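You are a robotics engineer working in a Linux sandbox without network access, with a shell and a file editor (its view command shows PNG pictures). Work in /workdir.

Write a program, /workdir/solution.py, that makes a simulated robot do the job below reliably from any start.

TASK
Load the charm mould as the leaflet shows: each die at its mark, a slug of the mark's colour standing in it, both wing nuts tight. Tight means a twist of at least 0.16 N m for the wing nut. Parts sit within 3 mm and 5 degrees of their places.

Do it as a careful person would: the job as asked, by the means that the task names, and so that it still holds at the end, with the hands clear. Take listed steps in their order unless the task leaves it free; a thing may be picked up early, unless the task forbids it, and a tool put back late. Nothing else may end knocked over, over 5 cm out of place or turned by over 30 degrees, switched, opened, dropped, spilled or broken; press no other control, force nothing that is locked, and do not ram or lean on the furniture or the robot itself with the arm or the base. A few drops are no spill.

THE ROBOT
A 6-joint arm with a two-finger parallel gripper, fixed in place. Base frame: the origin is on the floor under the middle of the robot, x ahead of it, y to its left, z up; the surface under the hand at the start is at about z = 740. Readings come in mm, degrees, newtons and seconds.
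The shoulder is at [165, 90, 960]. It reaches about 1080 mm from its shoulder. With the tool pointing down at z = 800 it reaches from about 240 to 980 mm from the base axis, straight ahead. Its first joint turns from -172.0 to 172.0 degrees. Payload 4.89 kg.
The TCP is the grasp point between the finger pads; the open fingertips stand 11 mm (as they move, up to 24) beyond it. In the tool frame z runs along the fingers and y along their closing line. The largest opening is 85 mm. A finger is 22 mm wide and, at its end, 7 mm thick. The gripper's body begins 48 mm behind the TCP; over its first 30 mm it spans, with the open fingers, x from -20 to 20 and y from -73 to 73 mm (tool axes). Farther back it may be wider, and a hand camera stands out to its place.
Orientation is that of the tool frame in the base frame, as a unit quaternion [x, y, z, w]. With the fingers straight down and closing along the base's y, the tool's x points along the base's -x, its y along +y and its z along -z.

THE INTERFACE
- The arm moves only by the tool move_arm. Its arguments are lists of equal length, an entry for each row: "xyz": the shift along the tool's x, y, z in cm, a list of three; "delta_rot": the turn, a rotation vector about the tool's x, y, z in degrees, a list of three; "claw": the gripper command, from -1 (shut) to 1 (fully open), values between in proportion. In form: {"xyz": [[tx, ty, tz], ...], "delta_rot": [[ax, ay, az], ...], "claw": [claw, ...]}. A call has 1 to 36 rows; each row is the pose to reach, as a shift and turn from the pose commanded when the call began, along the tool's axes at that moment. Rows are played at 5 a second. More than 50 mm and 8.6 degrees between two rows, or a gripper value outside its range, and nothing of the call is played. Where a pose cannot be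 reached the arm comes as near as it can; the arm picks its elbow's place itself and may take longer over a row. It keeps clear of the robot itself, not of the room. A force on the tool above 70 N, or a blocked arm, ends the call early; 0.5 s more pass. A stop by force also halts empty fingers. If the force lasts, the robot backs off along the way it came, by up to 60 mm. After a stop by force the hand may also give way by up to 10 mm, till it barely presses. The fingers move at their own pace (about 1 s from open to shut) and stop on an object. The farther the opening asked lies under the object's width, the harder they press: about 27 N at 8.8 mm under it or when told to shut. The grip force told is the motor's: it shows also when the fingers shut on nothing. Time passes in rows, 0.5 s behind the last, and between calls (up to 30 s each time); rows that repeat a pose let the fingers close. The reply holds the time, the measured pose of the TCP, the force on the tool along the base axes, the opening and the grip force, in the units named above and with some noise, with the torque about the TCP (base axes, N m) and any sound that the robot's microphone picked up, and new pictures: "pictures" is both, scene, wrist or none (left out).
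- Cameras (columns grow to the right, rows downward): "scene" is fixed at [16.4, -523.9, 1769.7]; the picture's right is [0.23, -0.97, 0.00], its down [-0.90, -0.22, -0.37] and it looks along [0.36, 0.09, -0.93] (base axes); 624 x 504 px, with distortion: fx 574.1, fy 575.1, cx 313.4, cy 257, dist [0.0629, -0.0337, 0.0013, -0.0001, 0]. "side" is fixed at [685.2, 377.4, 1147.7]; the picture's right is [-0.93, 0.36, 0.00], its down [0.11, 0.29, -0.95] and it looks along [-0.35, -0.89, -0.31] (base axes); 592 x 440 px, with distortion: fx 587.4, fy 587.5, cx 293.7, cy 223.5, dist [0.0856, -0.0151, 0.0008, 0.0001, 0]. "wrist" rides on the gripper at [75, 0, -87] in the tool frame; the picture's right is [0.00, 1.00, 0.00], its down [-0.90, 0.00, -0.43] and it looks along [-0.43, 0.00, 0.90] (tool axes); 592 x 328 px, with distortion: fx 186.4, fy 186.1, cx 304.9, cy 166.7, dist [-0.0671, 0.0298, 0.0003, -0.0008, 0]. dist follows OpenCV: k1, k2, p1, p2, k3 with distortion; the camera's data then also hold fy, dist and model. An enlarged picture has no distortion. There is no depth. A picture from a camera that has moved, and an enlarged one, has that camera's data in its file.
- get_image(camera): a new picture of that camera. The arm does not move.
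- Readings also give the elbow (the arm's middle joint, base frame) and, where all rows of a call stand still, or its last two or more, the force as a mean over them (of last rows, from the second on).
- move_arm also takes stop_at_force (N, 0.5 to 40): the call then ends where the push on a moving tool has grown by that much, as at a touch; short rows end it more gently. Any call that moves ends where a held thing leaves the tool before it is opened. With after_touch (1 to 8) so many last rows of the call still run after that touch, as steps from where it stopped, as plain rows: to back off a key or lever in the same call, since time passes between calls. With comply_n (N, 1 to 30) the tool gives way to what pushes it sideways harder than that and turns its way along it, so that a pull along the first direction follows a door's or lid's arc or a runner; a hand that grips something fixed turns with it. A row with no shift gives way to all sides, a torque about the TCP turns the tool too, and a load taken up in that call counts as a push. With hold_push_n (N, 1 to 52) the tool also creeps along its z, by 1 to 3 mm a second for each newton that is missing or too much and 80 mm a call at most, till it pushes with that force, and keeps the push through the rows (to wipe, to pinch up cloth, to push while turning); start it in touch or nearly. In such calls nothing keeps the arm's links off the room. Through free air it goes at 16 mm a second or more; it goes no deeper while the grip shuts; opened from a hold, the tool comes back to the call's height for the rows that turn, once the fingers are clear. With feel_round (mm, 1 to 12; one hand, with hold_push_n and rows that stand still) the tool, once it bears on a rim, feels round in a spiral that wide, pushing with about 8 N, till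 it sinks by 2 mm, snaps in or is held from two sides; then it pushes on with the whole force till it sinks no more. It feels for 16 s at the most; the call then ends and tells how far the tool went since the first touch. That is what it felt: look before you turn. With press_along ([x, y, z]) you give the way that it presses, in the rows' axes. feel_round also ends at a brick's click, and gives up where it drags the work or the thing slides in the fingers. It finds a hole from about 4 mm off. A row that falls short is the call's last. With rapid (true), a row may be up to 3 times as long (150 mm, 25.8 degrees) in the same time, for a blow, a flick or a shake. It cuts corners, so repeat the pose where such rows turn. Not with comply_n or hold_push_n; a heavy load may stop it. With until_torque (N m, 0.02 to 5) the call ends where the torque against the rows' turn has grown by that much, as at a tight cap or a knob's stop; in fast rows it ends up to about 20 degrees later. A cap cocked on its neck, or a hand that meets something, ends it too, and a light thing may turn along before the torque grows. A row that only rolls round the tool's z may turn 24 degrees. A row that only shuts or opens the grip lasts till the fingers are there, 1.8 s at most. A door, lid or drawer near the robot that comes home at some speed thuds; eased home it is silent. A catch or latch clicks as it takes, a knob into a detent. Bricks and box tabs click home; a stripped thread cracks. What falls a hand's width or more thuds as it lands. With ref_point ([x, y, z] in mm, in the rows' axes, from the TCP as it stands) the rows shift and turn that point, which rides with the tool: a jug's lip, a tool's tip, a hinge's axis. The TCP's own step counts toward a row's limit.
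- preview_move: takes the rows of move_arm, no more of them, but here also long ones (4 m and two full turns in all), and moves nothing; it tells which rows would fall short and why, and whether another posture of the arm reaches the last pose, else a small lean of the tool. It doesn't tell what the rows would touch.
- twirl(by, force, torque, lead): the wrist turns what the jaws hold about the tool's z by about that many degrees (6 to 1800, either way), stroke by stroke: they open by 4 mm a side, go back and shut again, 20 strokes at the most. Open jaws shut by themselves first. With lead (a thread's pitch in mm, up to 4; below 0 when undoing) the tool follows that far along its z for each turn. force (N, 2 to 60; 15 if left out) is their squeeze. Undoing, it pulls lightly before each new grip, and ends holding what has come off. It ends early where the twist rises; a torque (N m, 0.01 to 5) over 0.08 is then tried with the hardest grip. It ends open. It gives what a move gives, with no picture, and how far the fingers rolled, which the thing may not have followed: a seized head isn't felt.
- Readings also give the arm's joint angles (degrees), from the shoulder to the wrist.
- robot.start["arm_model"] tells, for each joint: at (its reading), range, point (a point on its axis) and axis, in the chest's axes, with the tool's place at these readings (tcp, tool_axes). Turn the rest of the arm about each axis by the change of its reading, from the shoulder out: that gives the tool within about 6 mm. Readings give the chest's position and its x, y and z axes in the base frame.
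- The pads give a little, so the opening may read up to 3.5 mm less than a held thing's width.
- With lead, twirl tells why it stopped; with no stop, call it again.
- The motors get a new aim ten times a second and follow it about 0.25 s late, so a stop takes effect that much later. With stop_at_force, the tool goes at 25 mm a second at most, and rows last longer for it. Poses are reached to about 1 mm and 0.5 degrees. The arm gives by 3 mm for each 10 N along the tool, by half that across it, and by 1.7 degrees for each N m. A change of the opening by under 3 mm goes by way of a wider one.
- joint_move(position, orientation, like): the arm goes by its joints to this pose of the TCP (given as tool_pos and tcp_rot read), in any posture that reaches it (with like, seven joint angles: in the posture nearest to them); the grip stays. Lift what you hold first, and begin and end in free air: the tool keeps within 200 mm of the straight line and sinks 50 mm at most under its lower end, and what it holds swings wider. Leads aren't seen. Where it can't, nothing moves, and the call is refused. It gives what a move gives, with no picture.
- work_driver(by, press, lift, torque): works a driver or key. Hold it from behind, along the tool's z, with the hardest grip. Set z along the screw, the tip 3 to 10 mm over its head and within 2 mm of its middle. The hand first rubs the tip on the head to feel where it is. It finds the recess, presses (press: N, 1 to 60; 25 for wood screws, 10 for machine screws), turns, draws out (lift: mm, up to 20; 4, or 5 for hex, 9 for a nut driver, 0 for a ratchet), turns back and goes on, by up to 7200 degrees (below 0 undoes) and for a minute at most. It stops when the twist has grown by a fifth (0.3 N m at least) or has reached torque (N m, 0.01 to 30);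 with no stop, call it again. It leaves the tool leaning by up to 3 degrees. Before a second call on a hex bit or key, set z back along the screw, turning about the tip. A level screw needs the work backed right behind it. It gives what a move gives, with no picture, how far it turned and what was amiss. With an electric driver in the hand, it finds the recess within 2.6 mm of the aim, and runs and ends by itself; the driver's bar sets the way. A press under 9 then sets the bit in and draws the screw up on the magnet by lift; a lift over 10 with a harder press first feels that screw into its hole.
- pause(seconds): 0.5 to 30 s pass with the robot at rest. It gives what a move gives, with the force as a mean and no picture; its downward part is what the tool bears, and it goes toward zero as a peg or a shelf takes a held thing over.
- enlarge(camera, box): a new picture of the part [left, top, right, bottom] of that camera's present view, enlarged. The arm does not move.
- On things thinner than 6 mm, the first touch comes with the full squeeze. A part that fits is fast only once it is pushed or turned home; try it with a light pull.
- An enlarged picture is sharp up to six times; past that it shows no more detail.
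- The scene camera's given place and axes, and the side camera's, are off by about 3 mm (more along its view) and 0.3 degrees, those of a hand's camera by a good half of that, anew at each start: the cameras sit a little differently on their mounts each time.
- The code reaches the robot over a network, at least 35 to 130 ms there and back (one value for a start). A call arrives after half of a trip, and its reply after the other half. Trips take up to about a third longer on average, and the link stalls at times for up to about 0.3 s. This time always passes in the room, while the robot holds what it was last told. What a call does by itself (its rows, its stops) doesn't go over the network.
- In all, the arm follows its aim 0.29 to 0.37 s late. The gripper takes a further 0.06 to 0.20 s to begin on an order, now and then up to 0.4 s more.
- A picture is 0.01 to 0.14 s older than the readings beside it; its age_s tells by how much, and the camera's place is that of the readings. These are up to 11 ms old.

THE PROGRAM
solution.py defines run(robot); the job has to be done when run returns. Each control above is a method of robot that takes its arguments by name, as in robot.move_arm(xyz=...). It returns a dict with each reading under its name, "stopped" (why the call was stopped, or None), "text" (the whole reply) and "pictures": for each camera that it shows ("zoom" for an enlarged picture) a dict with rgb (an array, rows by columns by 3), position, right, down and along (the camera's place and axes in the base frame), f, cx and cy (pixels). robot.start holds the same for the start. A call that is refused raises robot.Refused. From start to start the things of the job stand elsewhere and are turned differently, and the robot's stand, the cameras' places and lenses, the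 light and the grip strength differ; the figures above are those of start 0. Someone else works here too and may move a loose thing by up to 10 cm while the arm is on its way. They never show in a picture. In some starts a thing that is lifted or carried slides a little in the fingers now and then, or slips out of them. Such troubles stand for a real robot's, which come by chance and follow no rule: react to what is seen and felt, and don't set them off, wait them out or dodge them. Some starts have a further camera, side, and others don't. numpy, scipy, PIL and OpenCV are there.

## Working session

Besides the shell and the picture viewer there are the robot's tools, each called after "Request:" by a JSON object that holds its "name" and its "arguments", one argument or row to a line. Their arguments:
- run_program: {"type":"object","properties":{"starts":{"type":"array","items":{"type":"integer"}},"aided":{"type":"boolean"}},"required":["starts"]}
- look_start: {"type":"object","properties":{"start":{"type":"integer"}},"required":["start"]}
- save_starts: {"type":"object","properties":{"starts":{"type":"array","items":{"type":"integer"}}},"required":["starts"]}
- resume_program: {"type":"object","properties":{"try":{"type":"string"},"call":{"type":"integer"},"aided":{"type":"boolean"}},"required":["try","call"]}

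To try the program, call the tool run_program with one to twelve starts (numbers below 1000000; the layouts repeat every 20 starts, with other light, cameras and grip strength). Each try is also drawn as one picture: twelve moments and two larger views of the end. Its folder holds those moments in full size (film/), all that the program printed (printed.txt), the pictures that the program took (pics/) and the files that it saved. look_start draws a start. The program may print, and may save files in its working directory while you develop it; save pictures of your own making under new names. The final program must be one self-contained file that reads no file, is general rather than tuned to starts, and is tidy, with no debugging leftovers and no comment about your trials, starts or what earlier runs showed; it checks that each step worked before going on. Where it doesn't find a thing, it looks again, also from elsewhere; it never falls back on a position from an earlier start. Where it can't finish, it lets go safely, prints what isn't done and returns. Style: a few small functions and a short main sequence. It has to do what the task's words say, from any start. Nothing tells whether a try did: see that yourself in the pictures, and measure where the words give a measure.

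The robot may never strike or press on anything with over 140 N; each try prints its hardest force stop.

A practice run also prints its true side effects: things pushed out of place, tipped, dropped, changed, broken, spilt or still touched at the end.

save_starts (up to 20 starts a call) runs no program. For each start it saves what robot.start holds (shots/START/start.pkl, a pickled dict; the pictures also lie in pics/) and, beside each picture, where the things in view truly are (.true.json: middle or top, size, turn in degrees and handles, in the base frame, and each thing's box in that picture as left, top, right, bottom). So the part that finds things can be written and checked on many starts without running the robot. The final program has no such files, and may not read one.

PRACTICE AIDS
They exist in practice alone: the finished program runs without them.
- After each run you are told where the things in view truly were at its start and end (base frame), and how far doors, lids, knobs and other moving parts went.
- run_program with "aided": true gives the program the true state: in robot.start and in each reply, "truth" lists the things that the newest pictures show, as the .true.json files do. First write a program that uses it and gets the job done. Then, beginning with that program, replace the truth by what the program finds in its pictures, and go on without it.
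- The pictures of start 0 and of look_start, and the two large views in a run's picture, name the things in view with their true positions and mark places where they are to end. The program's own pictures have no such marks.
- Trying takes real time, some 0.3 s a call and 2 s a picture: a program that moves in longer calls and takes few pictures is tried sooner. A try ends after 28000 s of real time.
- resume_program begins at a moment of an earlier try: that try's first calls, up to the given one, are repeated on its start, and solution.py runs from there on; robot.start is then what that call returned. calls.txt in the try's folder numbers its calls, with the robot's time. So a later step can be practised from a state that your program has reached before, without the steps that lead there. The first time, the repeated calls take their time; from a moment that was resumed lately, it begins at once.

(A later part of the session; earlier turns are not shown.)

```bash
cd /workdir; cat geo.py; echo ------; cat dev.py; echo ------; cat truth0.py; echo -----; cat t3.py; echo ------; cat solution.py; echo -----; cat mont.py
```

```text
import cv2,numpy as np,pickle
from mont import mont
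np.set_printoptions(precision=2,suppress=True,linewidth=200)
def load(f): return pickle.load(open(f if f.endswith('.pkl') else f+'.pkl','rb'))
def proj(c,P):
    q=np.asarray(P,float)-c['position']; z=q@c['along']; x=q@c['right']/z; y=q@c['down']/z
    if 'dist' in c:
        k1,k2,p1,p2,k3=c['dist']; r=x*x+y*y; g=1+k1*r+k2*r*r+k3*r**3
        x,y=x*g+2*p1*x*y+p2*(r+2*x*x),y*g+p1*(r+2*y*y)+2*p2*x*y
    return np.stack([c['cx']+c['f']*x,c['cy']+c.get('fy',c['f'])*y],-1)
def ray(c,u,v):
    d=c['along']+c['right']*(u-c['cx'])/c['f']+c['down']*(v-c['cy'])/c['f']; return d/np.linalg.norm(d)
def onz(c,u,v,z):
    d=ray(c,u,v); return c['position']+d*(z-c['position'][2])/d[2]
def tri(obs):
    A=np.zeros((3,3));b=np.zeros(3)
    for c,u,v in obs:
        d=ray(c,u,v);M=np.eye(3)-np.outer(d,d);A+=M;b+=M@c['position']
    p=np.linalg.solve(A,b); return p,[np.linalg.norm(np.cross(p-c['position'],ray(c,u,v))) for c,u,v in obs]
def rect(c,o,ex,ey,xr,yr,res,grid=0):
    xs=np.arange(xr[0],xr[1],res);ys=np.arange(yr[1],yr[0],-res)
    P=np.array(o)+xs[None,:,None]*np.array(ex)+ys[:,None,None]*np.array(ey)
    uv=proj(c,P).astype(np.float32)
    im=cv2.remap(np.ascontiguousarray(c['rgb'][...,::-1]),uv[...,0],uv[...,1],cv2.INTER_CUBIC)
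    if grid:
        for x in np.arange(np.ceil(xr[0]/grid)*grid,xr[1],grid):
            u=int(round((x-xr[0])/res)); cv2.line(im,(u,0),(u,8),(0,0,255)); cv2.putText(im,f'{x:g}',(u-8,20),0,.35,(0,0,255))
            for y in np.arange(np.ceil(yr[0]/grid)*grid,yr[1],grid): cv2.circle(im,(u,int(round((yr[1]-y)/res))),1,(0,255,0),-1)
        for y in np.arange(np.ceil(yr[0]/grid)*grid,yr[1],grid):
            v=int(round((yr[1]-y)/res)); cv2.putText(im,f'{y:g}',(0,v+4),0,.35,(0,0,255))
    return im
def axes(yaw):
    a=np.radians(yaw); return np.array([np.cos(a),np.sin(a),0]),np.array([-np.sin(a),np.cos(a),0])
from scipy.spatial.transform import Rotation as Rot
def adj(c,x):
    c=dict(c); A=np.column_stack([c['right'],c['down'],c['along']])
    c['position']=c['position']+A@x[:3]; A=A@Rot.from_rotvec(x[3:6],degrees=True).as_matrix()
    c['right'],c['down'],c['along']=A.T
    return c
X4=np.array([2.36,1.18,3.06,0.09,-0.23,0.23])
------
import cv2, numpy as np, pickle
from scipy.spatial.transform import Rotation as Rot
np.set_printoptions(precision=2,suppress=True,linewidth=200)
def down(yaw,tilt=0):
    "tool x (camera side) points along yaw"
    a=np.radians(yaw); x=np.array([np.cos(a),np.sin(a),0]); z=np.array([0,0,-1.])
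    return np.column_stack([x,np.cross(z,x),z])@Rot.from_euler('y',tilt,degrees=True).as_matrix()
class Arm:
    def __init__(s,robot):
        s.robot=robot; s.note(robot.start); s.cp,s.cR=s.p.copy(),s.R.copy(); s.gap=85 if s.r['finger_gap']>80 else 0; s.n=0; s.log={}
    def note(s,r):
        s.r=r; s.p=np.array(r['tool_pos']); s.R=Rot.from_quat(r['tcp_rot']).as_matrix()
    def sync(s): s.cp,s.cR=s.p.copy(),s.R.copy()
    def show(s,tag=''):
        r=s.r
        print(tag,'t',r['t'],'p',s.p,'err',s.p-s.cp,Rot.from_matrix(s.R@s.cR.T).as_rotvec(degrees=True),'F',r['force'],'T',r['wrist_torque'],'gap',r['finger_gap'],r['grip_force'],'j6',r['joint angles'][-1],'stop',r['stopped'])
    def go(s,p=None,R=None,gap=None,step=40,turn=8,hold=0,**kw):
        p=s.cp if p is None else np.array(p,float); R=s.cR if R is None else R
        if gap is not None: s.gap=gap
        d=s.cR.T@(p-s.cp); w=Rot.from_matrix(s.cR.T@R).as_rotvec(degrees=True)
        n=int(max(1,np.ceil(np.linalg.norm(d)/step),np.ceil(np.linalg.norm(w)/turn)))
        if turn>8.6: n=max(n,1); d=d*0 if n>1 else d
        n=min(n,36-hold)
        if turn>8.6: w[:2]=0
        f=[(i+1)/n for i in range(n)]+[1]*hold
        s.note(s.robot.move_arm(xyz=[(d*k/10).tolist() for k in f],delta_rot=[(w*k).tolist() for k in f],claw=[s.gap/42.5-1]*len(f),**kw))
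        s.cp,s.cR=p.copy(),R.copy()
        return s.r
    def zoom(s,name,cam,box=None,at=None,half=50):
        if box is None:
            c=s.robot.start['pictures'].get(cam) if cam!='wrist' else None
            if cam=='wrist':
                q=s.R.T@(np.array(at)-s.p)-[75,0,-87]; a=q@[-.431,0,.902]; u=305+186.4*q[1]/a; v=167+186.4*(q@[-.902,0,-.431])/a; W,H=592,328
            else:
                q=np.array(at)-c['position']; a=q@c['along']; u=c['cx']+c['f']*(q@c['right'])/a; v=c['cy']+c['f']*(q@c['down'])/a; H,W=c['rgb'].shape[:2]
            box=[int(max(0,u-half)),int(max(0,v-half*.75)),int(min(W,u+half)),int(min(H,v+half*.75))]
        r=s.robot.enlarge(camera=cam,box=box); z=r['pictures']['zoom']
        s.save(name,z,r); return z
    def pic(s,name,cam):
        r=s.robot.get_image(camera=cam); z=r['pictures'][cam]; s.save(name,z,r); return z
    def save(s,name,z,r):
        cv2.imwrite(name+'.png',z['rgb'][...,::-1]); pickle.dump(dict(z,tp=s.p,tR=s.R,truth=r.get('truth')),open(name+'.pkl','wb'))

def tip(g): return 24.3-57.15*(1-np.sqrt(1-((g/2-6.2)/57.15)**2))
def yaw_of(R): return np.degrees(np.arctan2(R[1,0],R[0,0]))
def j1(p): return np.degrees(np.arctan2(p[1],p[0]-60)-np.arcsin(133.3/np.hypot(p[0]-60,p[1])))
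class A2(Arm):
    def to(s,p=None,yaw=None,gap=None,step=40,**kw):
        s.sync(); p=s.p if p is None else np.array(p,float)
        y0=yaw_of(s.R); yaw=y0 if yaw is None else yaw
        y0=j1(s.p)+(y0-j1(s.p))%360; y1=j1(p)+(yaw-j1(p))%360
        n=int(abs(y1-y0)//150)+1; p0=s.p.copy()
        for i in range(1,n+1):
            s.sync(); s.go(p0+(p-p0)*i/n,down(y0+(y1-y0)*i/n),gap=gap,step=step,**kw)
    def fine(s,p,yaw,tol=.3,n=6):
        s.to(p,yaw,hold=1)
        for i in range(n):
            if np.linalg.norm((s.p-p)[:2])<tol and abs(s.p[2]-p[2])<.7: break
            s.to(p,yaw)
    def rel(s,d,**kw):
        s.sync(); s.go(s.p+d,**kw)
    def truth(s,name,near):
        T=s.robot.get_image(camera='wrist')['truth']
        T=[t for t in T if name in t['name']]
        if not T: return None
        t=min(T,key=lambda t:np.linalg.norm(np.array(t['centre'])-near)); return t['name'],t['centre'],t['yaw'],t['tilt'],t['foot_top_z']
------
import json,glob,numpy as np
def things(s):
    T=[]
    for f in glob.glob(f'shots/{s}/pics/*.true.json'):
        for t in json.load(open(f))['things']:
            if not any(t['name']==u['name'] and t['centre']==u['centre'] for u in T): T.append(t)
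    return T
if __name__=='__main__':
  names={}
  for s in range(20):
    T=things(s)
    m=[t for t in T if t['name']=='mould base']
    if not m: print(s,[t['name'] for t in T]); continue
    m=m[0]
    a=np.radians(m['yaw']);R=np.array([[np.cos(a),np.sin(a)],[-np.sin(a),np.cos(a)]])
    o=f"{s} m {m['centre']} {m['yaw']:.0f} z{m['foot_top_z'][0]:.0f}|"
    rs=[]
    for t in sorted(T,key=lambda t:t['name']):
        names.setdefault(t['name'],set()).add(tuple(t['size']))
        if t['name'].split()[-1] in('die','slug','bar','spring','nut'):
            p=R@(np.array(t['centre'][:2])-m['centre'][:2])
            o+=f" {t['name'].split()[-1][:2]}({p[0]:.0f},{p[1]:.0f})"
            rs.append(np.hypot(t['centre'][0]-60,t['centre'][1]))
    print(o,f'r {min(rs):.0f}-{max(rs):.0f}')
  print(names)
-----
from geo import *
from scipy.optimize import least_squares
from scipy.spatial.transform import Rotation as Rot
R='runs/005_start4/'
ex,ey=axes(-90)
def mark(c,p):
    for it in range(3):
        im=rect(c,p,ex,ey,(-14,14),(-14,14),.1).astype(float)
        g=im.min(2); w=np.percentile(g[60:220],80)
        m=(g<.55*w).astype(np.uint8)
        m=cv2.morphologyEx(m,cv2.MORPH_OPEN,np.ones((3,3)))
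        N,L,S,C=cv2.connectedComponentsWithStats(m)
        if L[140,140]==0: return None
        i=L[140,140]; ar=S[i,4]*.01
        p=p+ex*(C[i][0]*.1-14)+ey*(14-C[i][1]*.1)
    return proj(c,p),ar
obs=[]
for k in range(14):
    c=load(R+f'c{k}'); o=[]
    for j,x in enumerate([-56,0,56]):
        m=mark(c,np.array([603,-105,763.])+ex*x-ey*26.5)
        o.append(None if m is None else round(m[1]))
        if m and abs(m[1]-[200,112,190][j])<30: obs.append((k,c,j,m[0]))
    print(k,o,c['f'],c['tR'].T@(c['position']-c['tp']))
def adj(c,x):
    c=dict(c); A=np.column_stack([c['right'],c['down'],c['along']])
    c['position']=c['position']+A@x[:3]; A=A@Rot.from_rotvec(x[3:6],degrees=True).as_matrix()
    c['right'],c['down'],c['along']=A.T; c['f']=c['f']*(1+x[6]*FF)
    return c
for FF in (0,1):
  def res(x):
    r=[]
    for k,c,j,uv in obs: r+=list((proj(adj(c,x),x[7+3*j:10+3*j])-uv)/c['f']*230)
    return np.r_[r,x[:3]/1.5*.05,x[3:6]/.2*.05,x[6]*.01]
  s=least_squares(res,np.r_[np.zeros(7),576,-49,763,576,-105,763,576,-161,763])
  print(s.x,s.x[6]); print(s.fun, s.fun.std())
  print(np.sqrt(np.diag(np.linalg.inv(s.jac.T@s.jac)))*s.fun.std())
------
import sys; sys.path.insert(0,'/workdir')
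from dev import *
def clip(p,r=770):
    p=np.array(p,float); d=p[:2]-[60,0]; n=np.linalg.norm(d); p[:2]=[60,0]+d*np.clip(n,330,r)/n; return p
def run(robot):
    a=A2(robot); rng=np.random.default_rng(1)
    T=list(robot.start['truth'])
    def more():
        for t in robot.get_image(camera='wrist')['truth']:
            if not any(t['name']==u['name'] and t['centre']==u['centre'] for u in T): T.append(t)
    c=robot.start['pictures']['scene']; aim=c['position']+c['along']*(740-c['position'][2])/c['along'][2]
    a.to([*a.p[:2],1050]); az=np.degrees(np.arctan2(aim[1],aim[0]-60))
    a.to(clip([*aim[:2],1050]),az+180,hold=1); a.zoom('aim','wrist',[130,5,480,199]); more()
    m=[t for t in T if t['name']=='mould base']
    if not m:
        print('no mould'); a.pic('full','wrist')
        import find0; m=[find0.find(a,pickle.load(open('aim.pkl','rb')))]
    M=np.array(m[0]['centre'])*[1,1,0]+[0,0,740]; my=m[0]['yaw']; r=np.radians(my)
    ex=np.array([np.cos(r),np.sin(r),0]); ey=np.array([-ex[1],ex[0],0])
    def at(x,y,z): return M+ex*x+ey*y+[0,0,z]
    k=0
    for yaw,tilt,h in [(0,0,150),(0,25,170),(-90,0,150),(90,0,150),(0,-15,180)]:
        R=down(my-90+yaw,tilt); G=at(0,-20,20); p=G-R[:,2]*h+R[:,0]*10
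        a.to(p,my-90+yaw); a.sync(); a.go(p,R,hold=2)
        a.zoom(f'c{k}','wrist',at=G,half=int(186*95/(h+87)*(1 if yaw%180==0 else 1.6))); k+=1
    for i,(x,y) in enumerate([(-150,-90),(-150,110),(230,110),(230,-90)]):
        a.to(clip(at(x,y,290)),my-90,hold=1); a.zoom(f's{i}','wrist',[130,5,480,199]); more()
    pickle.dump((T,M,my),open('T.pkl','wb'))
    P=[(i,t) for i,t in enumerate(T) if t['name'].split()[-1] in('die','slug','spring','nut','bar','ladybird') or t['name']=='flower centre' and (np.array(t['centre'])-M)@ex>-400]
    for i,t in sorted(P,key=lambda t:np.array(t[1]['centre'])@ex):
        c=np.array(t['centre']); kind=t['name'].split()[-1]
        yaw=t['yaw']+(90 if kind=='nut' else 0)
        if kind in('slug','spring','centre','ladybird'): yaw=my-90+rng.uniform(-60,60)
        if down(yaw)[:,0]@ey>0: yaw+=180
        near=abs((c-M)@ex)<190 and abs((c-M)@ey)<110 or (c-M)@ey>150
        a.to([*a.p[:2],910]); a.to(clip([*c[:2],910],880),yaw,gap=55)
        if not near and kind!='bar': a.to(clip([*c[:2],830],880),yaw,stop_at_force=10)
        a.go(hold=1)
        a.zoom(f'p{i}','wrist',at=c,half=150 if kind=='bar' else 50)
-----
import sys,cv2,numpy as np
def mont(ims,cols,out,w=None):
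    ims=[cv2.imread(i) if isinstance(i,str) else i for i in ims]
    if w: ims=[cv2.resize(i,(w,int(i.shape[0]*w/i.shape[1])),interpolation=cv2.INTER_AREA if w<i.shape[1] else cv2.INTER_CUBIC) for i in ims]
    H=max(i.shape[0] for i in ims);W=max(i.shape[1] for i in ims)
    rows=(len(ims)+cols-1)//cols
    o=np.zeros((rows*H,cols*W,3),np.uint8)
    for k,i in enumerate(ims):
        if i.ndim==2: i=cv2.cvtColor(i,cv2.COLOR_GRAY2BGR)
        o[k//cols*H:k//cols*H+i.shape[0],k%cols*W:k%cols*W+i.shape[1]]=i
    cv2.imwrite(out,o)
if __name__=='__main__':
    mont(sys.argv[4:],int(sys.argv[2]),sys.argv[1],int(sys.argv[3]) or None)
```

```bash
cd /workdir; ls runs/011_start21; python3 mont.py v/a.png 3 592 runs/011_start21/{aim,s0,s1,s2,s3,c0,c1,c2,c4}.png; python3 mont.py v/b.png 3 592 runs/011_start25/{aim,s0,s1,s2,s3}.png runs/011_start36/{aim,s0,s2,s3}.png
```

```text
T.pkl
aim.pkl
aim.png
c0.pkl
c0.png
c1.pkl
c1.png
c2.pkl
c2.png
c3.pkl
c3.png
c4.pkl
c4.png
calls.txt
film
film.png
p0.pkl
p0.png
p1.pkl
p1.png
p10.pkl
p10.png
p11.pkl
p11.png
p17.pkl
p17.png
p2.pkl
p2.png
p3.pkl
p3.png
p4.pkl
p4.png
p5.pkl
p5.png
p6.pkl
p6.png
p7.pkl
p7.png
p8.pkl
p8.png
p9.pkl
p9.png
pics
printed.txt
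s0.pkl
s0.png
s1.pkl
s1.png
s2.pkl
s2.png
s3.pkl
s3.png
solution.py
```

View /workdir/v/a.png

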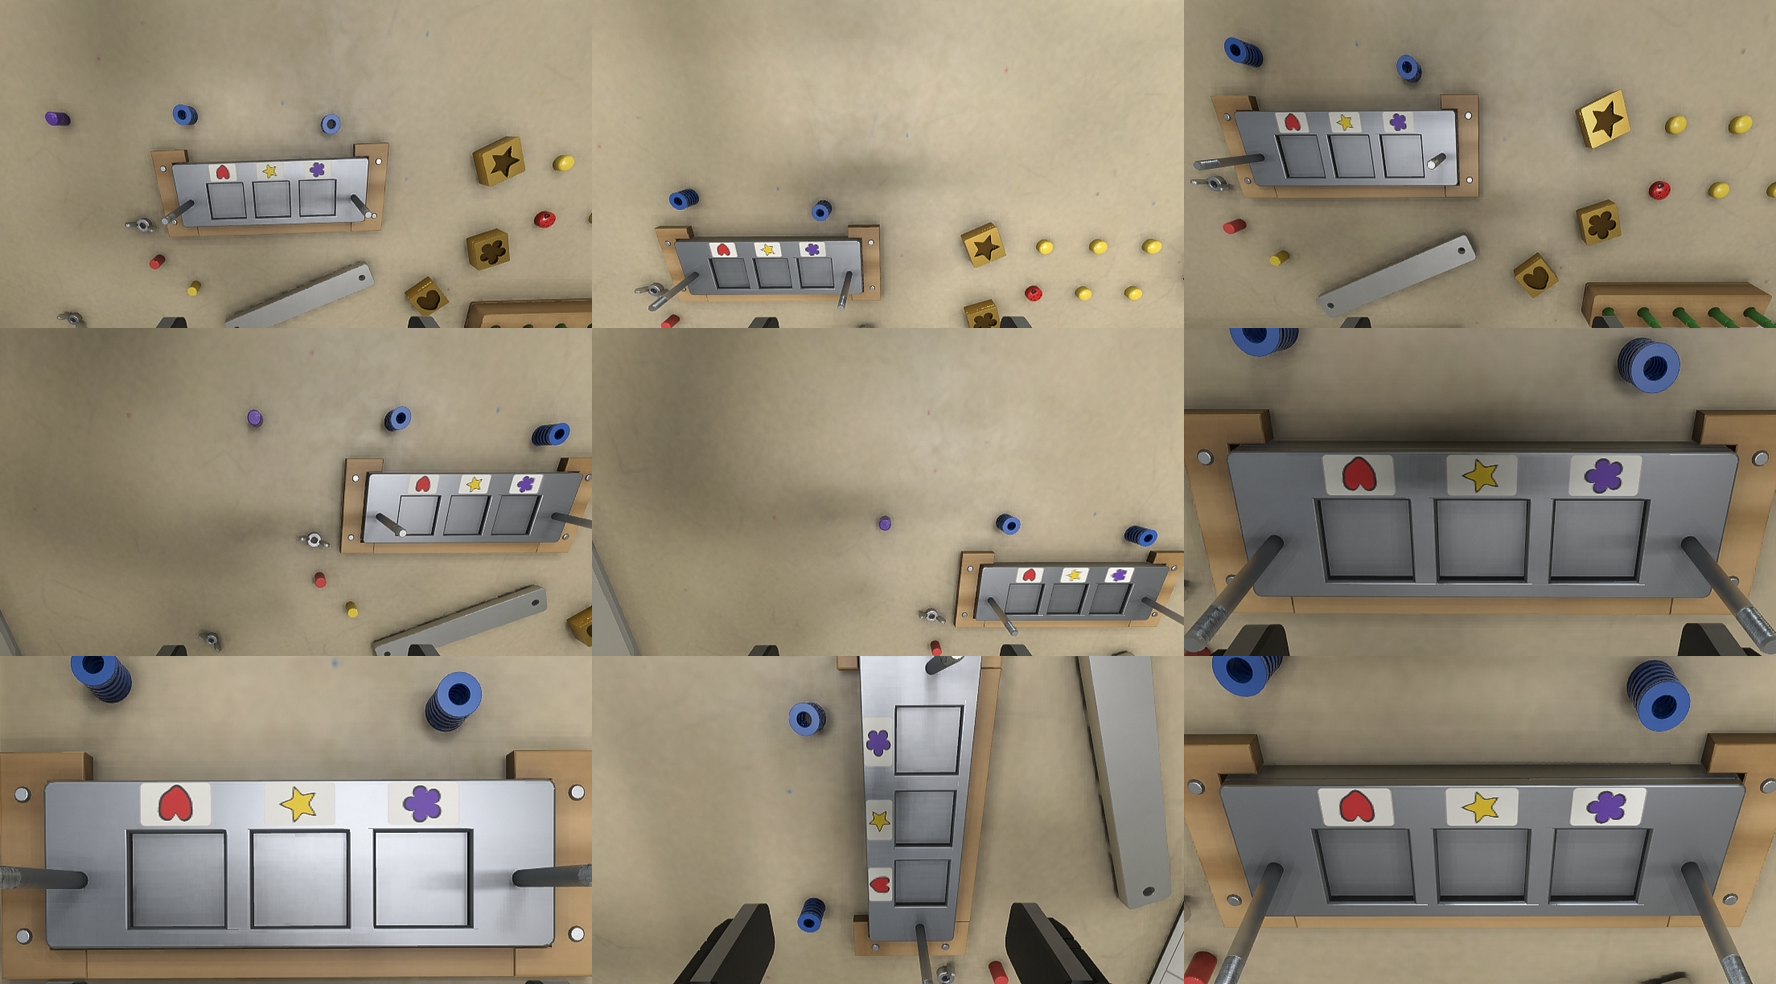

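View /workdir/v/b.png

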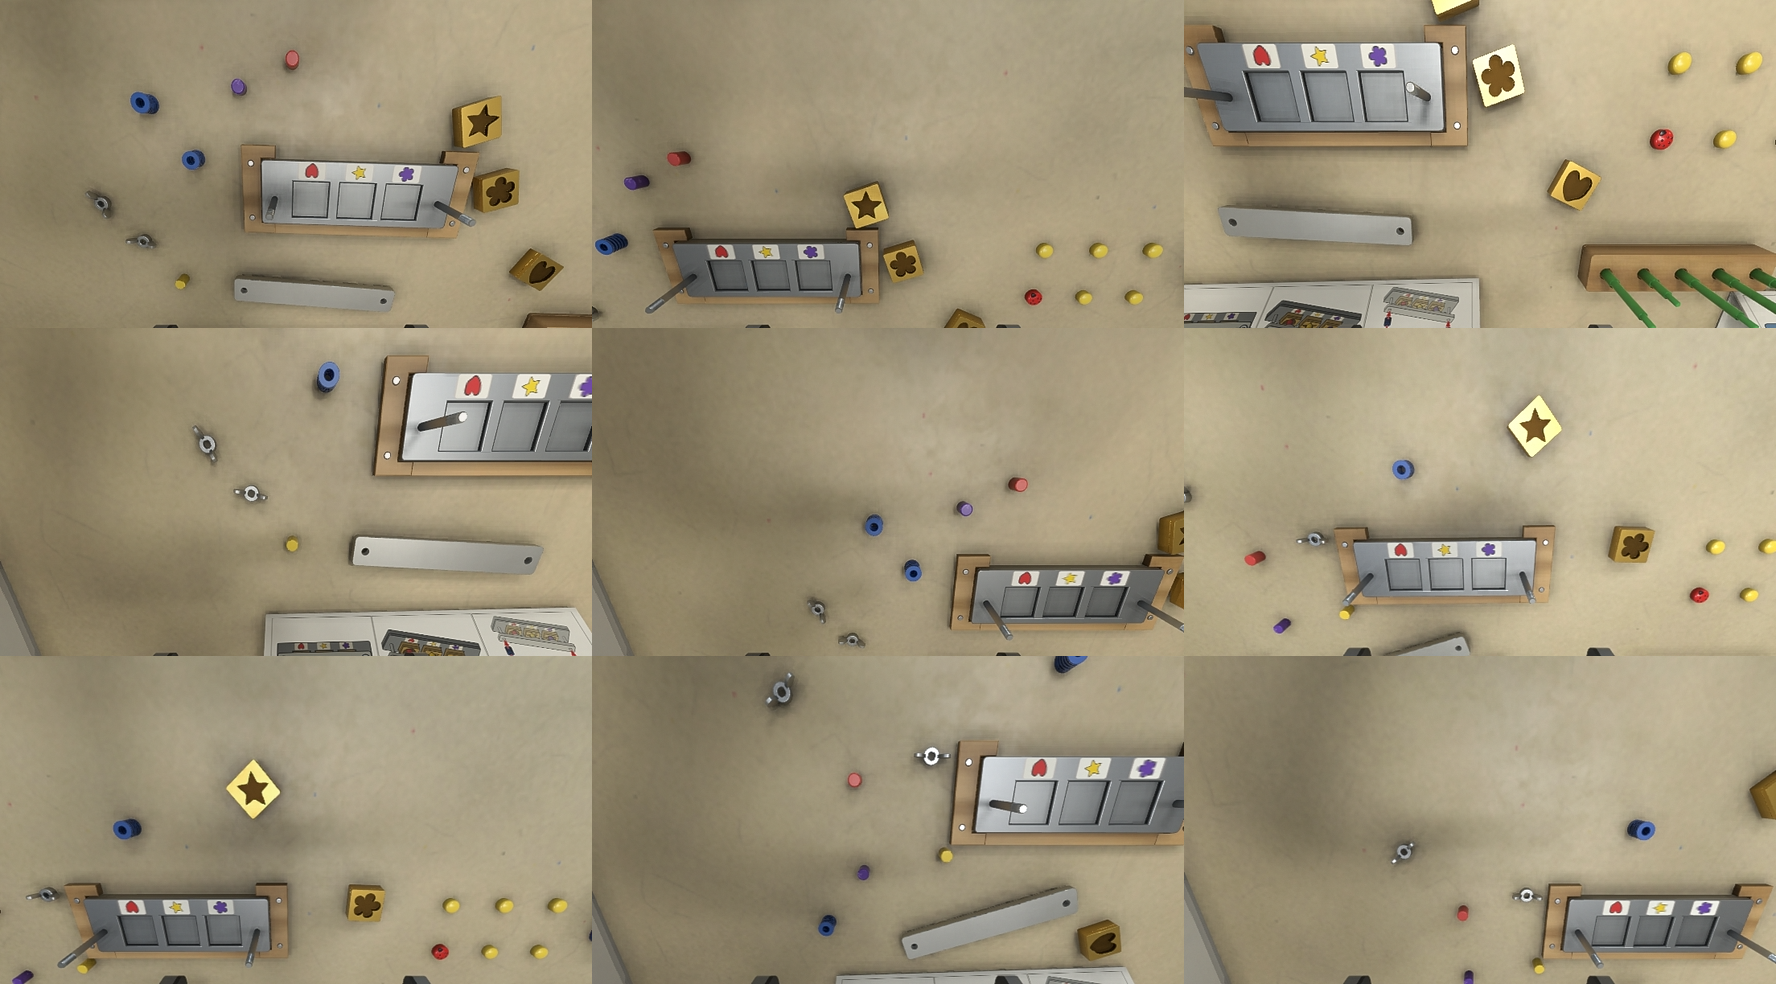

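```bash
cd /workdir; python3 mont.py v/a.png 5 360 $(for s in $(seq 0 19); do ls shots/$s/pics/*scene.png; done); python3 mont.py v/b.png 6 296 runs/011_start{22,27,34}/p*.png
```

```text
(no output)
```

View /workdir/v/a.png

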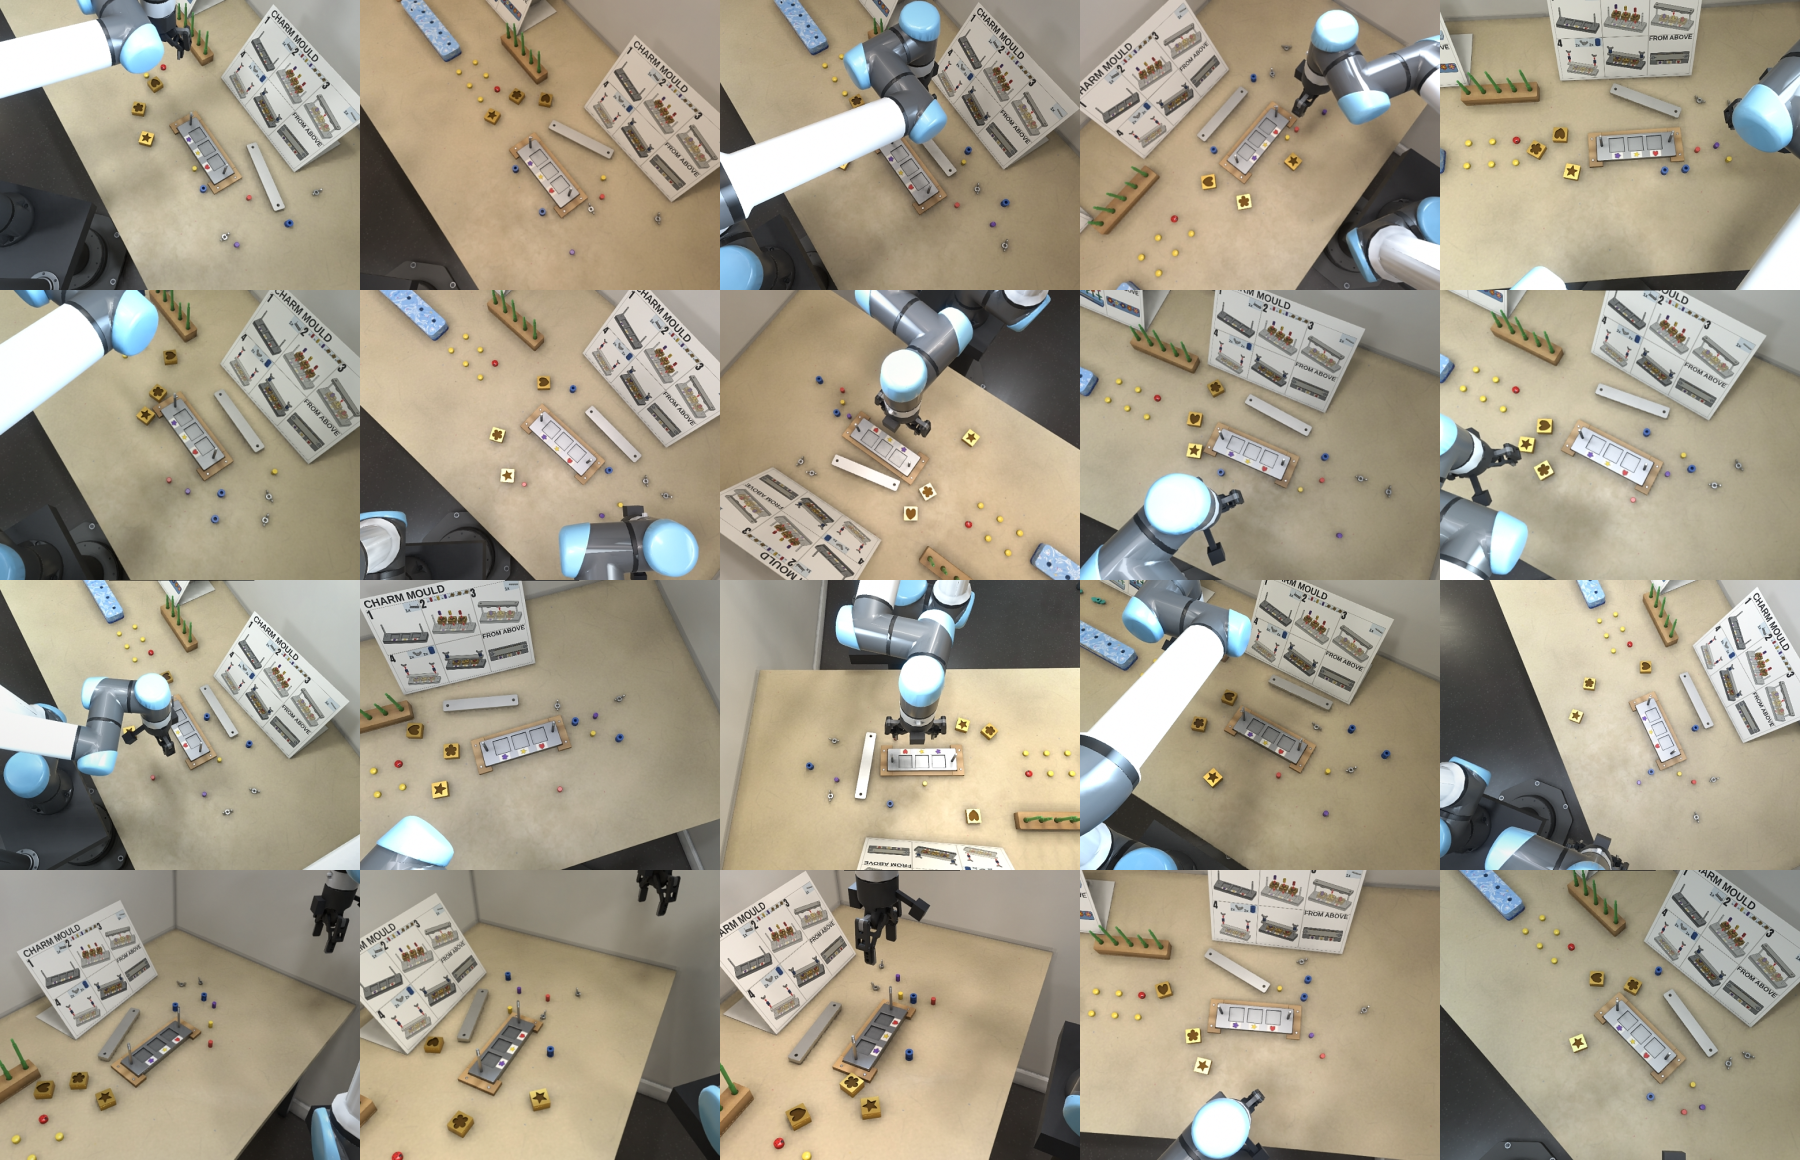

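View /workdir/v/b.png

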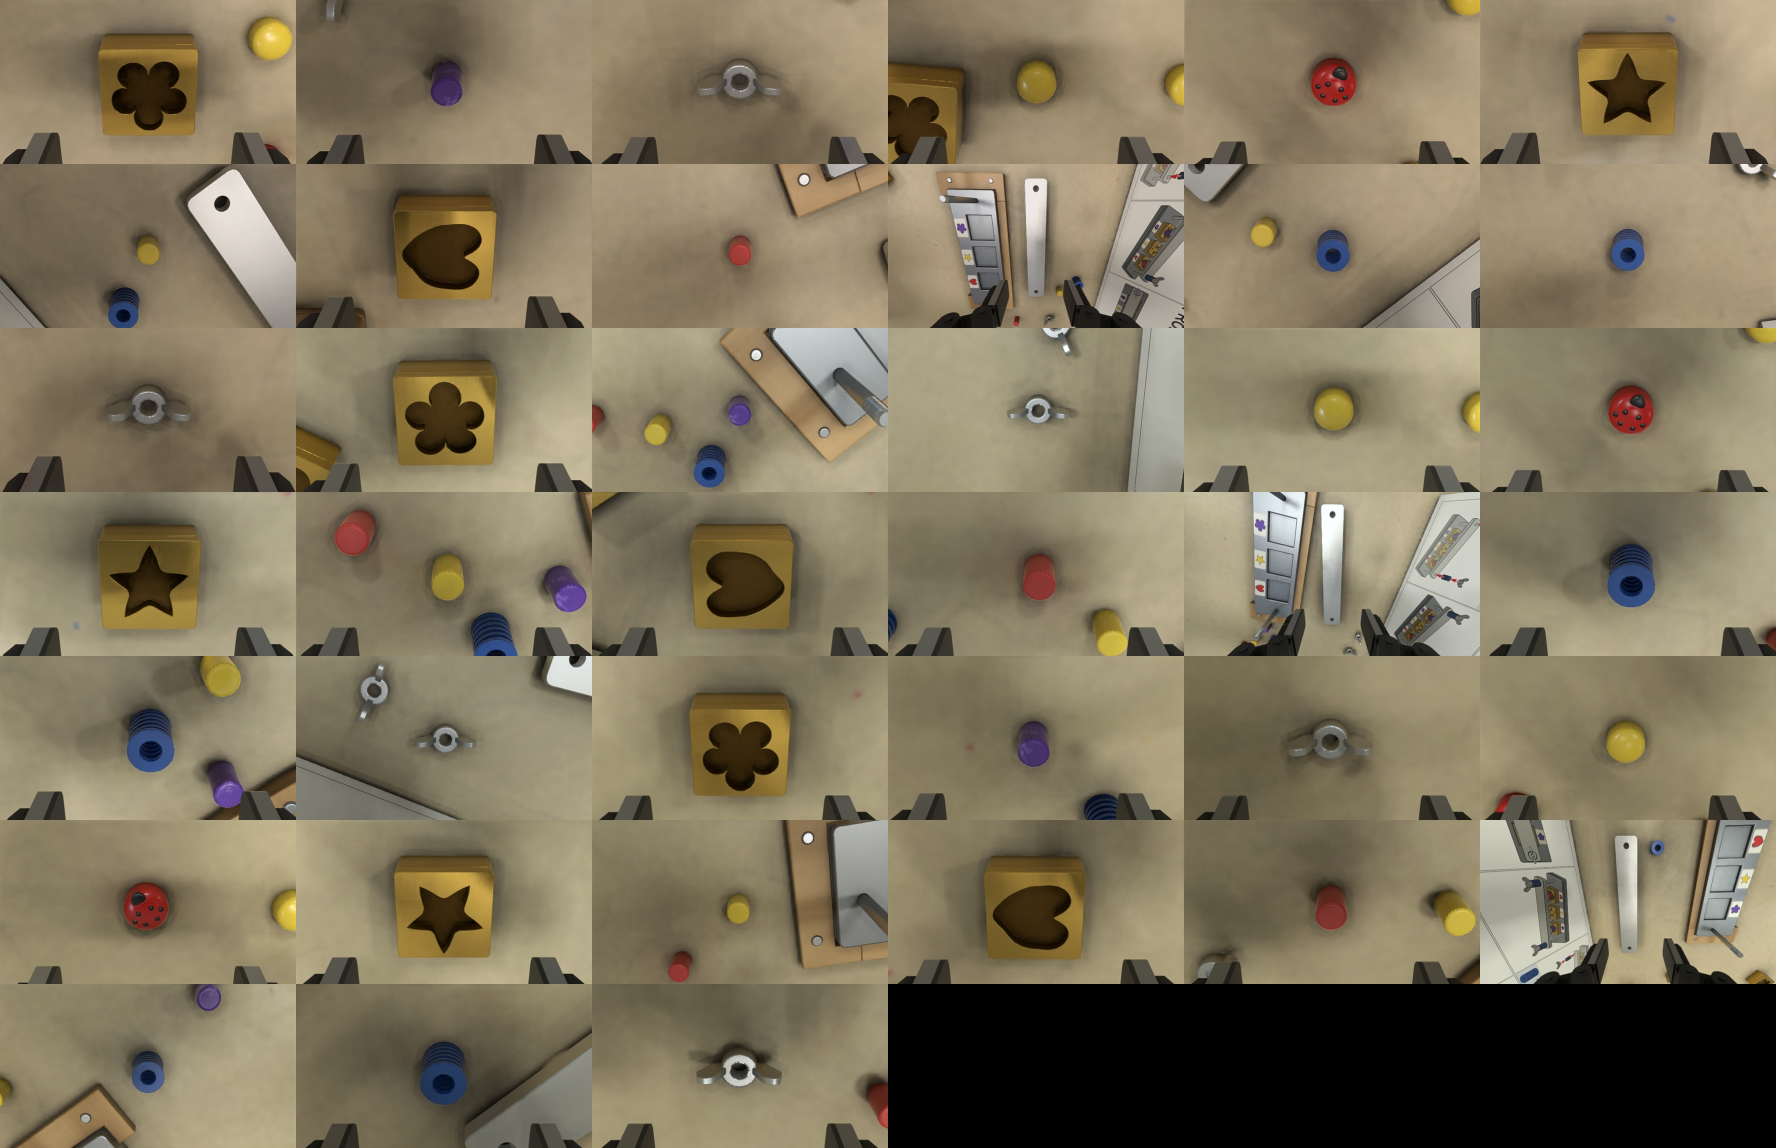

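```bash
cd /workdir; ls runs/007_start4/*.png; python3 mont.py v/a.png 4 444 runs/007_start4/{"star die",slug_1,bar,spring_0,nut_0}_{pre,held,above,in}.png 2>&1 | tail -1; ls runs/011_start21/pics | head; cat runs/011_start21/pics/*zoom.json | head -30
```

```text
runs/007_start4/all.png
runs/007_start4/alls.png
runs/007_start4/bar_above.png
runs/007_start4/bar_held.png
runs/007_start4/bar_in.png
runs/007_start4/bar_pre.png
runs/007_start4/film.png
runs/007_start4/flower die_above.png
runs/007_start4/flower die_held.png
runs/007_start4/flower die_in.png
runs/007_start4/flower die_pre.png
runs/007_start4/heart die_above.png
runs/007_start4/heart die_held.png
runs/007_start4/heart die_in.png
runs/007_start4/heart die_pre.png
runs/007_start4/nut_0_above.png
runs/007_start4/nut_0_held.png
runs/007_start4/nut_0_in.png
runs/007_start4/nut_0_pre.png
runs/007_start4/nuts.png
runs/007_start4/slug_0_above.png
runs/007_start4/slug_0_held.png
runs/007_start4/slug_0_in.png
runs/007_start4/slug_0_pre.png
runs/007_start4/slug_1_above.png
runs/007_start4/slug_1_held.png
runs/007_start4/slug_1_in.png
runs/007_start4/slug_1_pre.png
runs/007_start4/slug_2_above.png
runs/007_start4/slug_2_held.png
runs/007_start4/slug_2_in.png
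runs/007_start4/slug_2_pre.png
runs/007_start4/spring_0_above.png
runs/007_start4/spring_0_held.png
runs/007_start4/spring_0_in.png
runs/007_start4/spring_0_pre.png
runs/007_start4/spring_1_above.png
runs/007_start4/spring_1_held.png
runs/007_start4/spring_1_in.png
runs/007_start4/spring_1_pre.png
runs/007_start4/star die_above.png
runs/007_start4/star die_held.png
runs/007_start4/star die_in.png
runs/007_start4/star die_pre.png
000_scene.json
000_scene.png
000_side.json
000_side.png
000_wrist.json
000_wrist.png
003_zoom.json
003_zoom.png
004_wrist.json
004_wrist.png
{"position": [499.6, -461.8, 1136.8], "right": [0.7281, 0.6855, -0.0015], "down": [0.6203, -0.6579, 0.4271], "along": [0.2918, -0.3118, -0.9043], "f": 303.4, "cx": 294.9, "cy": 273.3, "age_s": 0.04}{"position": [454.0, -460.2, 998.0], "right": [0.7048, 0.7093, -0.0066], "down": [0.6427, -0.6347, 0.4292], "along": [0.3003, -0.3068, -0.9032], "f": 540.4, "cx": 295.3, "cy": 218.4, "age_s": 0.042}{"position": [536.3, -542.1, 1029.0], "right": [0.7083, 0.7059, 0.0016], "down": [0.7058, -0.7083, 0.0123], "along": [0.0099, -0.0075, -0.9999], "f": 589.0, "cx": 301.8, "cy": 240.9, "age_s": 0.017}{"position": [574.1, -461.7, 997.1], "right": [0.7048, -0.7094, -0.0009], "down": [-0.6398, -0.6363, 0.431], "along": [-0.3063, -0.3032, -0.9024], "f": 329.7, "cx": 295.3, "cy": 199.8, "age_s": 0.049}{"position": [454.4, -581.7, 998.4], "right": [-0.7076, 0.7067, 0.0013], "down": [0.6402, 0.6403, 0.4244], "along": [0.2991, 0.3012, -0.9055], "f": 331.6, "cx": 295.3, "cy": 199.1, "age_s": 0.019}{"position": [408.6, -416.0, 997.3], "right": [0.7069, 0.7073, -0.0023], "down": [0.5435, -0.5411, 0.6418], "along": [0.4525, -0.455, -0.767], "f": 607.1, "cx": 295.3, "cy": 251.5, "age_s": 0.044}{"position": [516.1, -312.4, 1117.7], "right":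 [0.7084, 0.7058, 0.0026], "down": [0.6358, -0.6397, 0.4318], "along": [0.3065, -0.3042, -0.9019], "f": 303.4, "cx": 294.9, "cy": 273.3, "age_s": 0.029}{"position": [613.7, -418.6, 1116.5], "right": [0.7081, 0.706, -0.0068], "down": [0.6398, -0.6376, 0.4292], "along": [0.2986, -0.3083, -0.9032], "f": 303.4, "cx": 294.9, "cy": 273.3, "age_s": 0.03}{"position": [348.9, -633.2, 1114.9], "right": [0.7073, 0.7069, 0.0007], "down": [0.6376, -0.6385, 0.431], "along": [0.3051, -0.3044, -0.9024], "f": 303.4, "cx": 294.9, "cy": 273.3, "age_s": 0.044}{"position": [248.9, -585.9, 1117.8], "right": [0.7067, 0.7075, -0.0009], "down": [0.6402, -0.639, 0.4264], "along": [0.3012, -0.3018, -0.9045], "f": 303.4, "cx": 294.9, "cy": 273.3, "age_s": 0.034}{"position": [757.5, -265.0, 920.5], "right": [0.6886, 0.7251, 0.0004], "down": [0.655, -0.6222, 0.4287], "along": [0.3111, -0.295, -0.9034], "f": 808.0, "cx": 299.6, "cy": 191.2, "age_s": 0.019}{"position": [689.0, -280.3, 917.7], "right": [-0.1531, 0.9882, 0.004], "down": [0.8927, 0.1366, 0.4294], "along": [0.4238, 0.0694, -0.9031], "f": 808.0, "cx": 299.6, "cy": 191.2, "age_s": 0.028}{"position": [724.8, -359.3, 917.5], "right": [0.4383, 0.8988, -0.0039], "down": [0.8106, -0.3934, 0.4338], "along": [0.3884, -0.1933, -0.901], "f": 809.0, "cx": 304.2, "cy": 191.3, "age_s": 0.037}{"position": [631.0, -301.1, 917.8], "right": [0.3444, 0.9389, -0.0011], "down": [0.8487, -0.3109, 0.4278], "along": [0.4013, -0.1482, -0.9038], "f": 807.0, "cx": 282.1, "cy": 187.0, "age_s": 0.02}{"position": [794.0, -418.8, 997.1], "right": [0.9966, -0.0812, -0.0071], "down": [-0.0705, -0.9022, 0.4254], "along": [-0.0409, -0.4234, -0.905], "f": 804.2, "cx": 282.0, "cy": 283.4, "age_s": 0.03}{"position": [522.6, -356.9, 995.3], "right": [0.999, 0.0442, -0.0005], "down":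 [0.0402, -0.9026, 0.4286], "along": [0.0185, -0.4282, -0.9035], "f": 805.2, "cx": 299.6, "cy": 283.4, "age_s": 0.027}{"position": [687.5, -559.7, 997.3], "right": [0.9343, -0.3566, -0.0036], "down": [-0.3197, -0.8422, 0.4342], "along": [-0.1578, -0.4044, -0.9008], "f": 261.1, "cx": 296.6, "cy": 206.8, "age_s": 0.046}{"position": [328.8, -548.1, 996.2], "right": [-0.1504, 0.9887, 0.0044], "down": [0.8908, 0.1335, 0.4344], "along": [0.4289, 0.0692, -0.9007], "f": 804.2, "cx": 299.6, "cy": 296.4, "age_s": 0.039}{"position": [505.0, -643.6, 915.9], "right": [0.926, 0.3776, -0.0001], "down": [0.3413, -0.8369, 0.4279], "along": [0.1615, -0.3962, -0.9039], "f": 808.0, "cx": 286.5, "cy": 178.1, "age_s": 0.037}{"position": [431.1, -652.2, 998.0], "right": [0.8129, 0.5824, 0.0003], "down": [0.5252, -0.7333, 0.4317], "along": [0.2516, -0.3508, -0.9021], "f": 804.2, "cx": 299.6, "cy": 292.0, "age_s": 0.031}{"position": [394.3, -619.3, 997.4], "right": [0.8644, 0.5029, 0.001], "down": [0.453, -0.7794, 0.4329], "along": [0.2184, -0.3736, -0.9015], "f": 804.2, "cx": 299.6, "cy": 296.4, "age_s": 0.041}{"position": [221.3, -634.2, 915.0], "right": [0.1006, 0.995, 0.0038], "down": [0.9, -0.0926, 0.4261], "along": [0.4243, -0.0395, -0.9046], "f": 807.0, "cx": 286.5, "cy": 169.3, "age_s": 0.033}{"position": [402.6, -733.4, 997.2], "right": [1.0, 0.0018, -0.0035], "down": [0.0032, -0.9035, 0.4286], "along": [-0.0025, -0.4286, -0.9035], "f": 803.2, "cx": 211.8, "cy": 72.7, "age_s": 0.048}
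```

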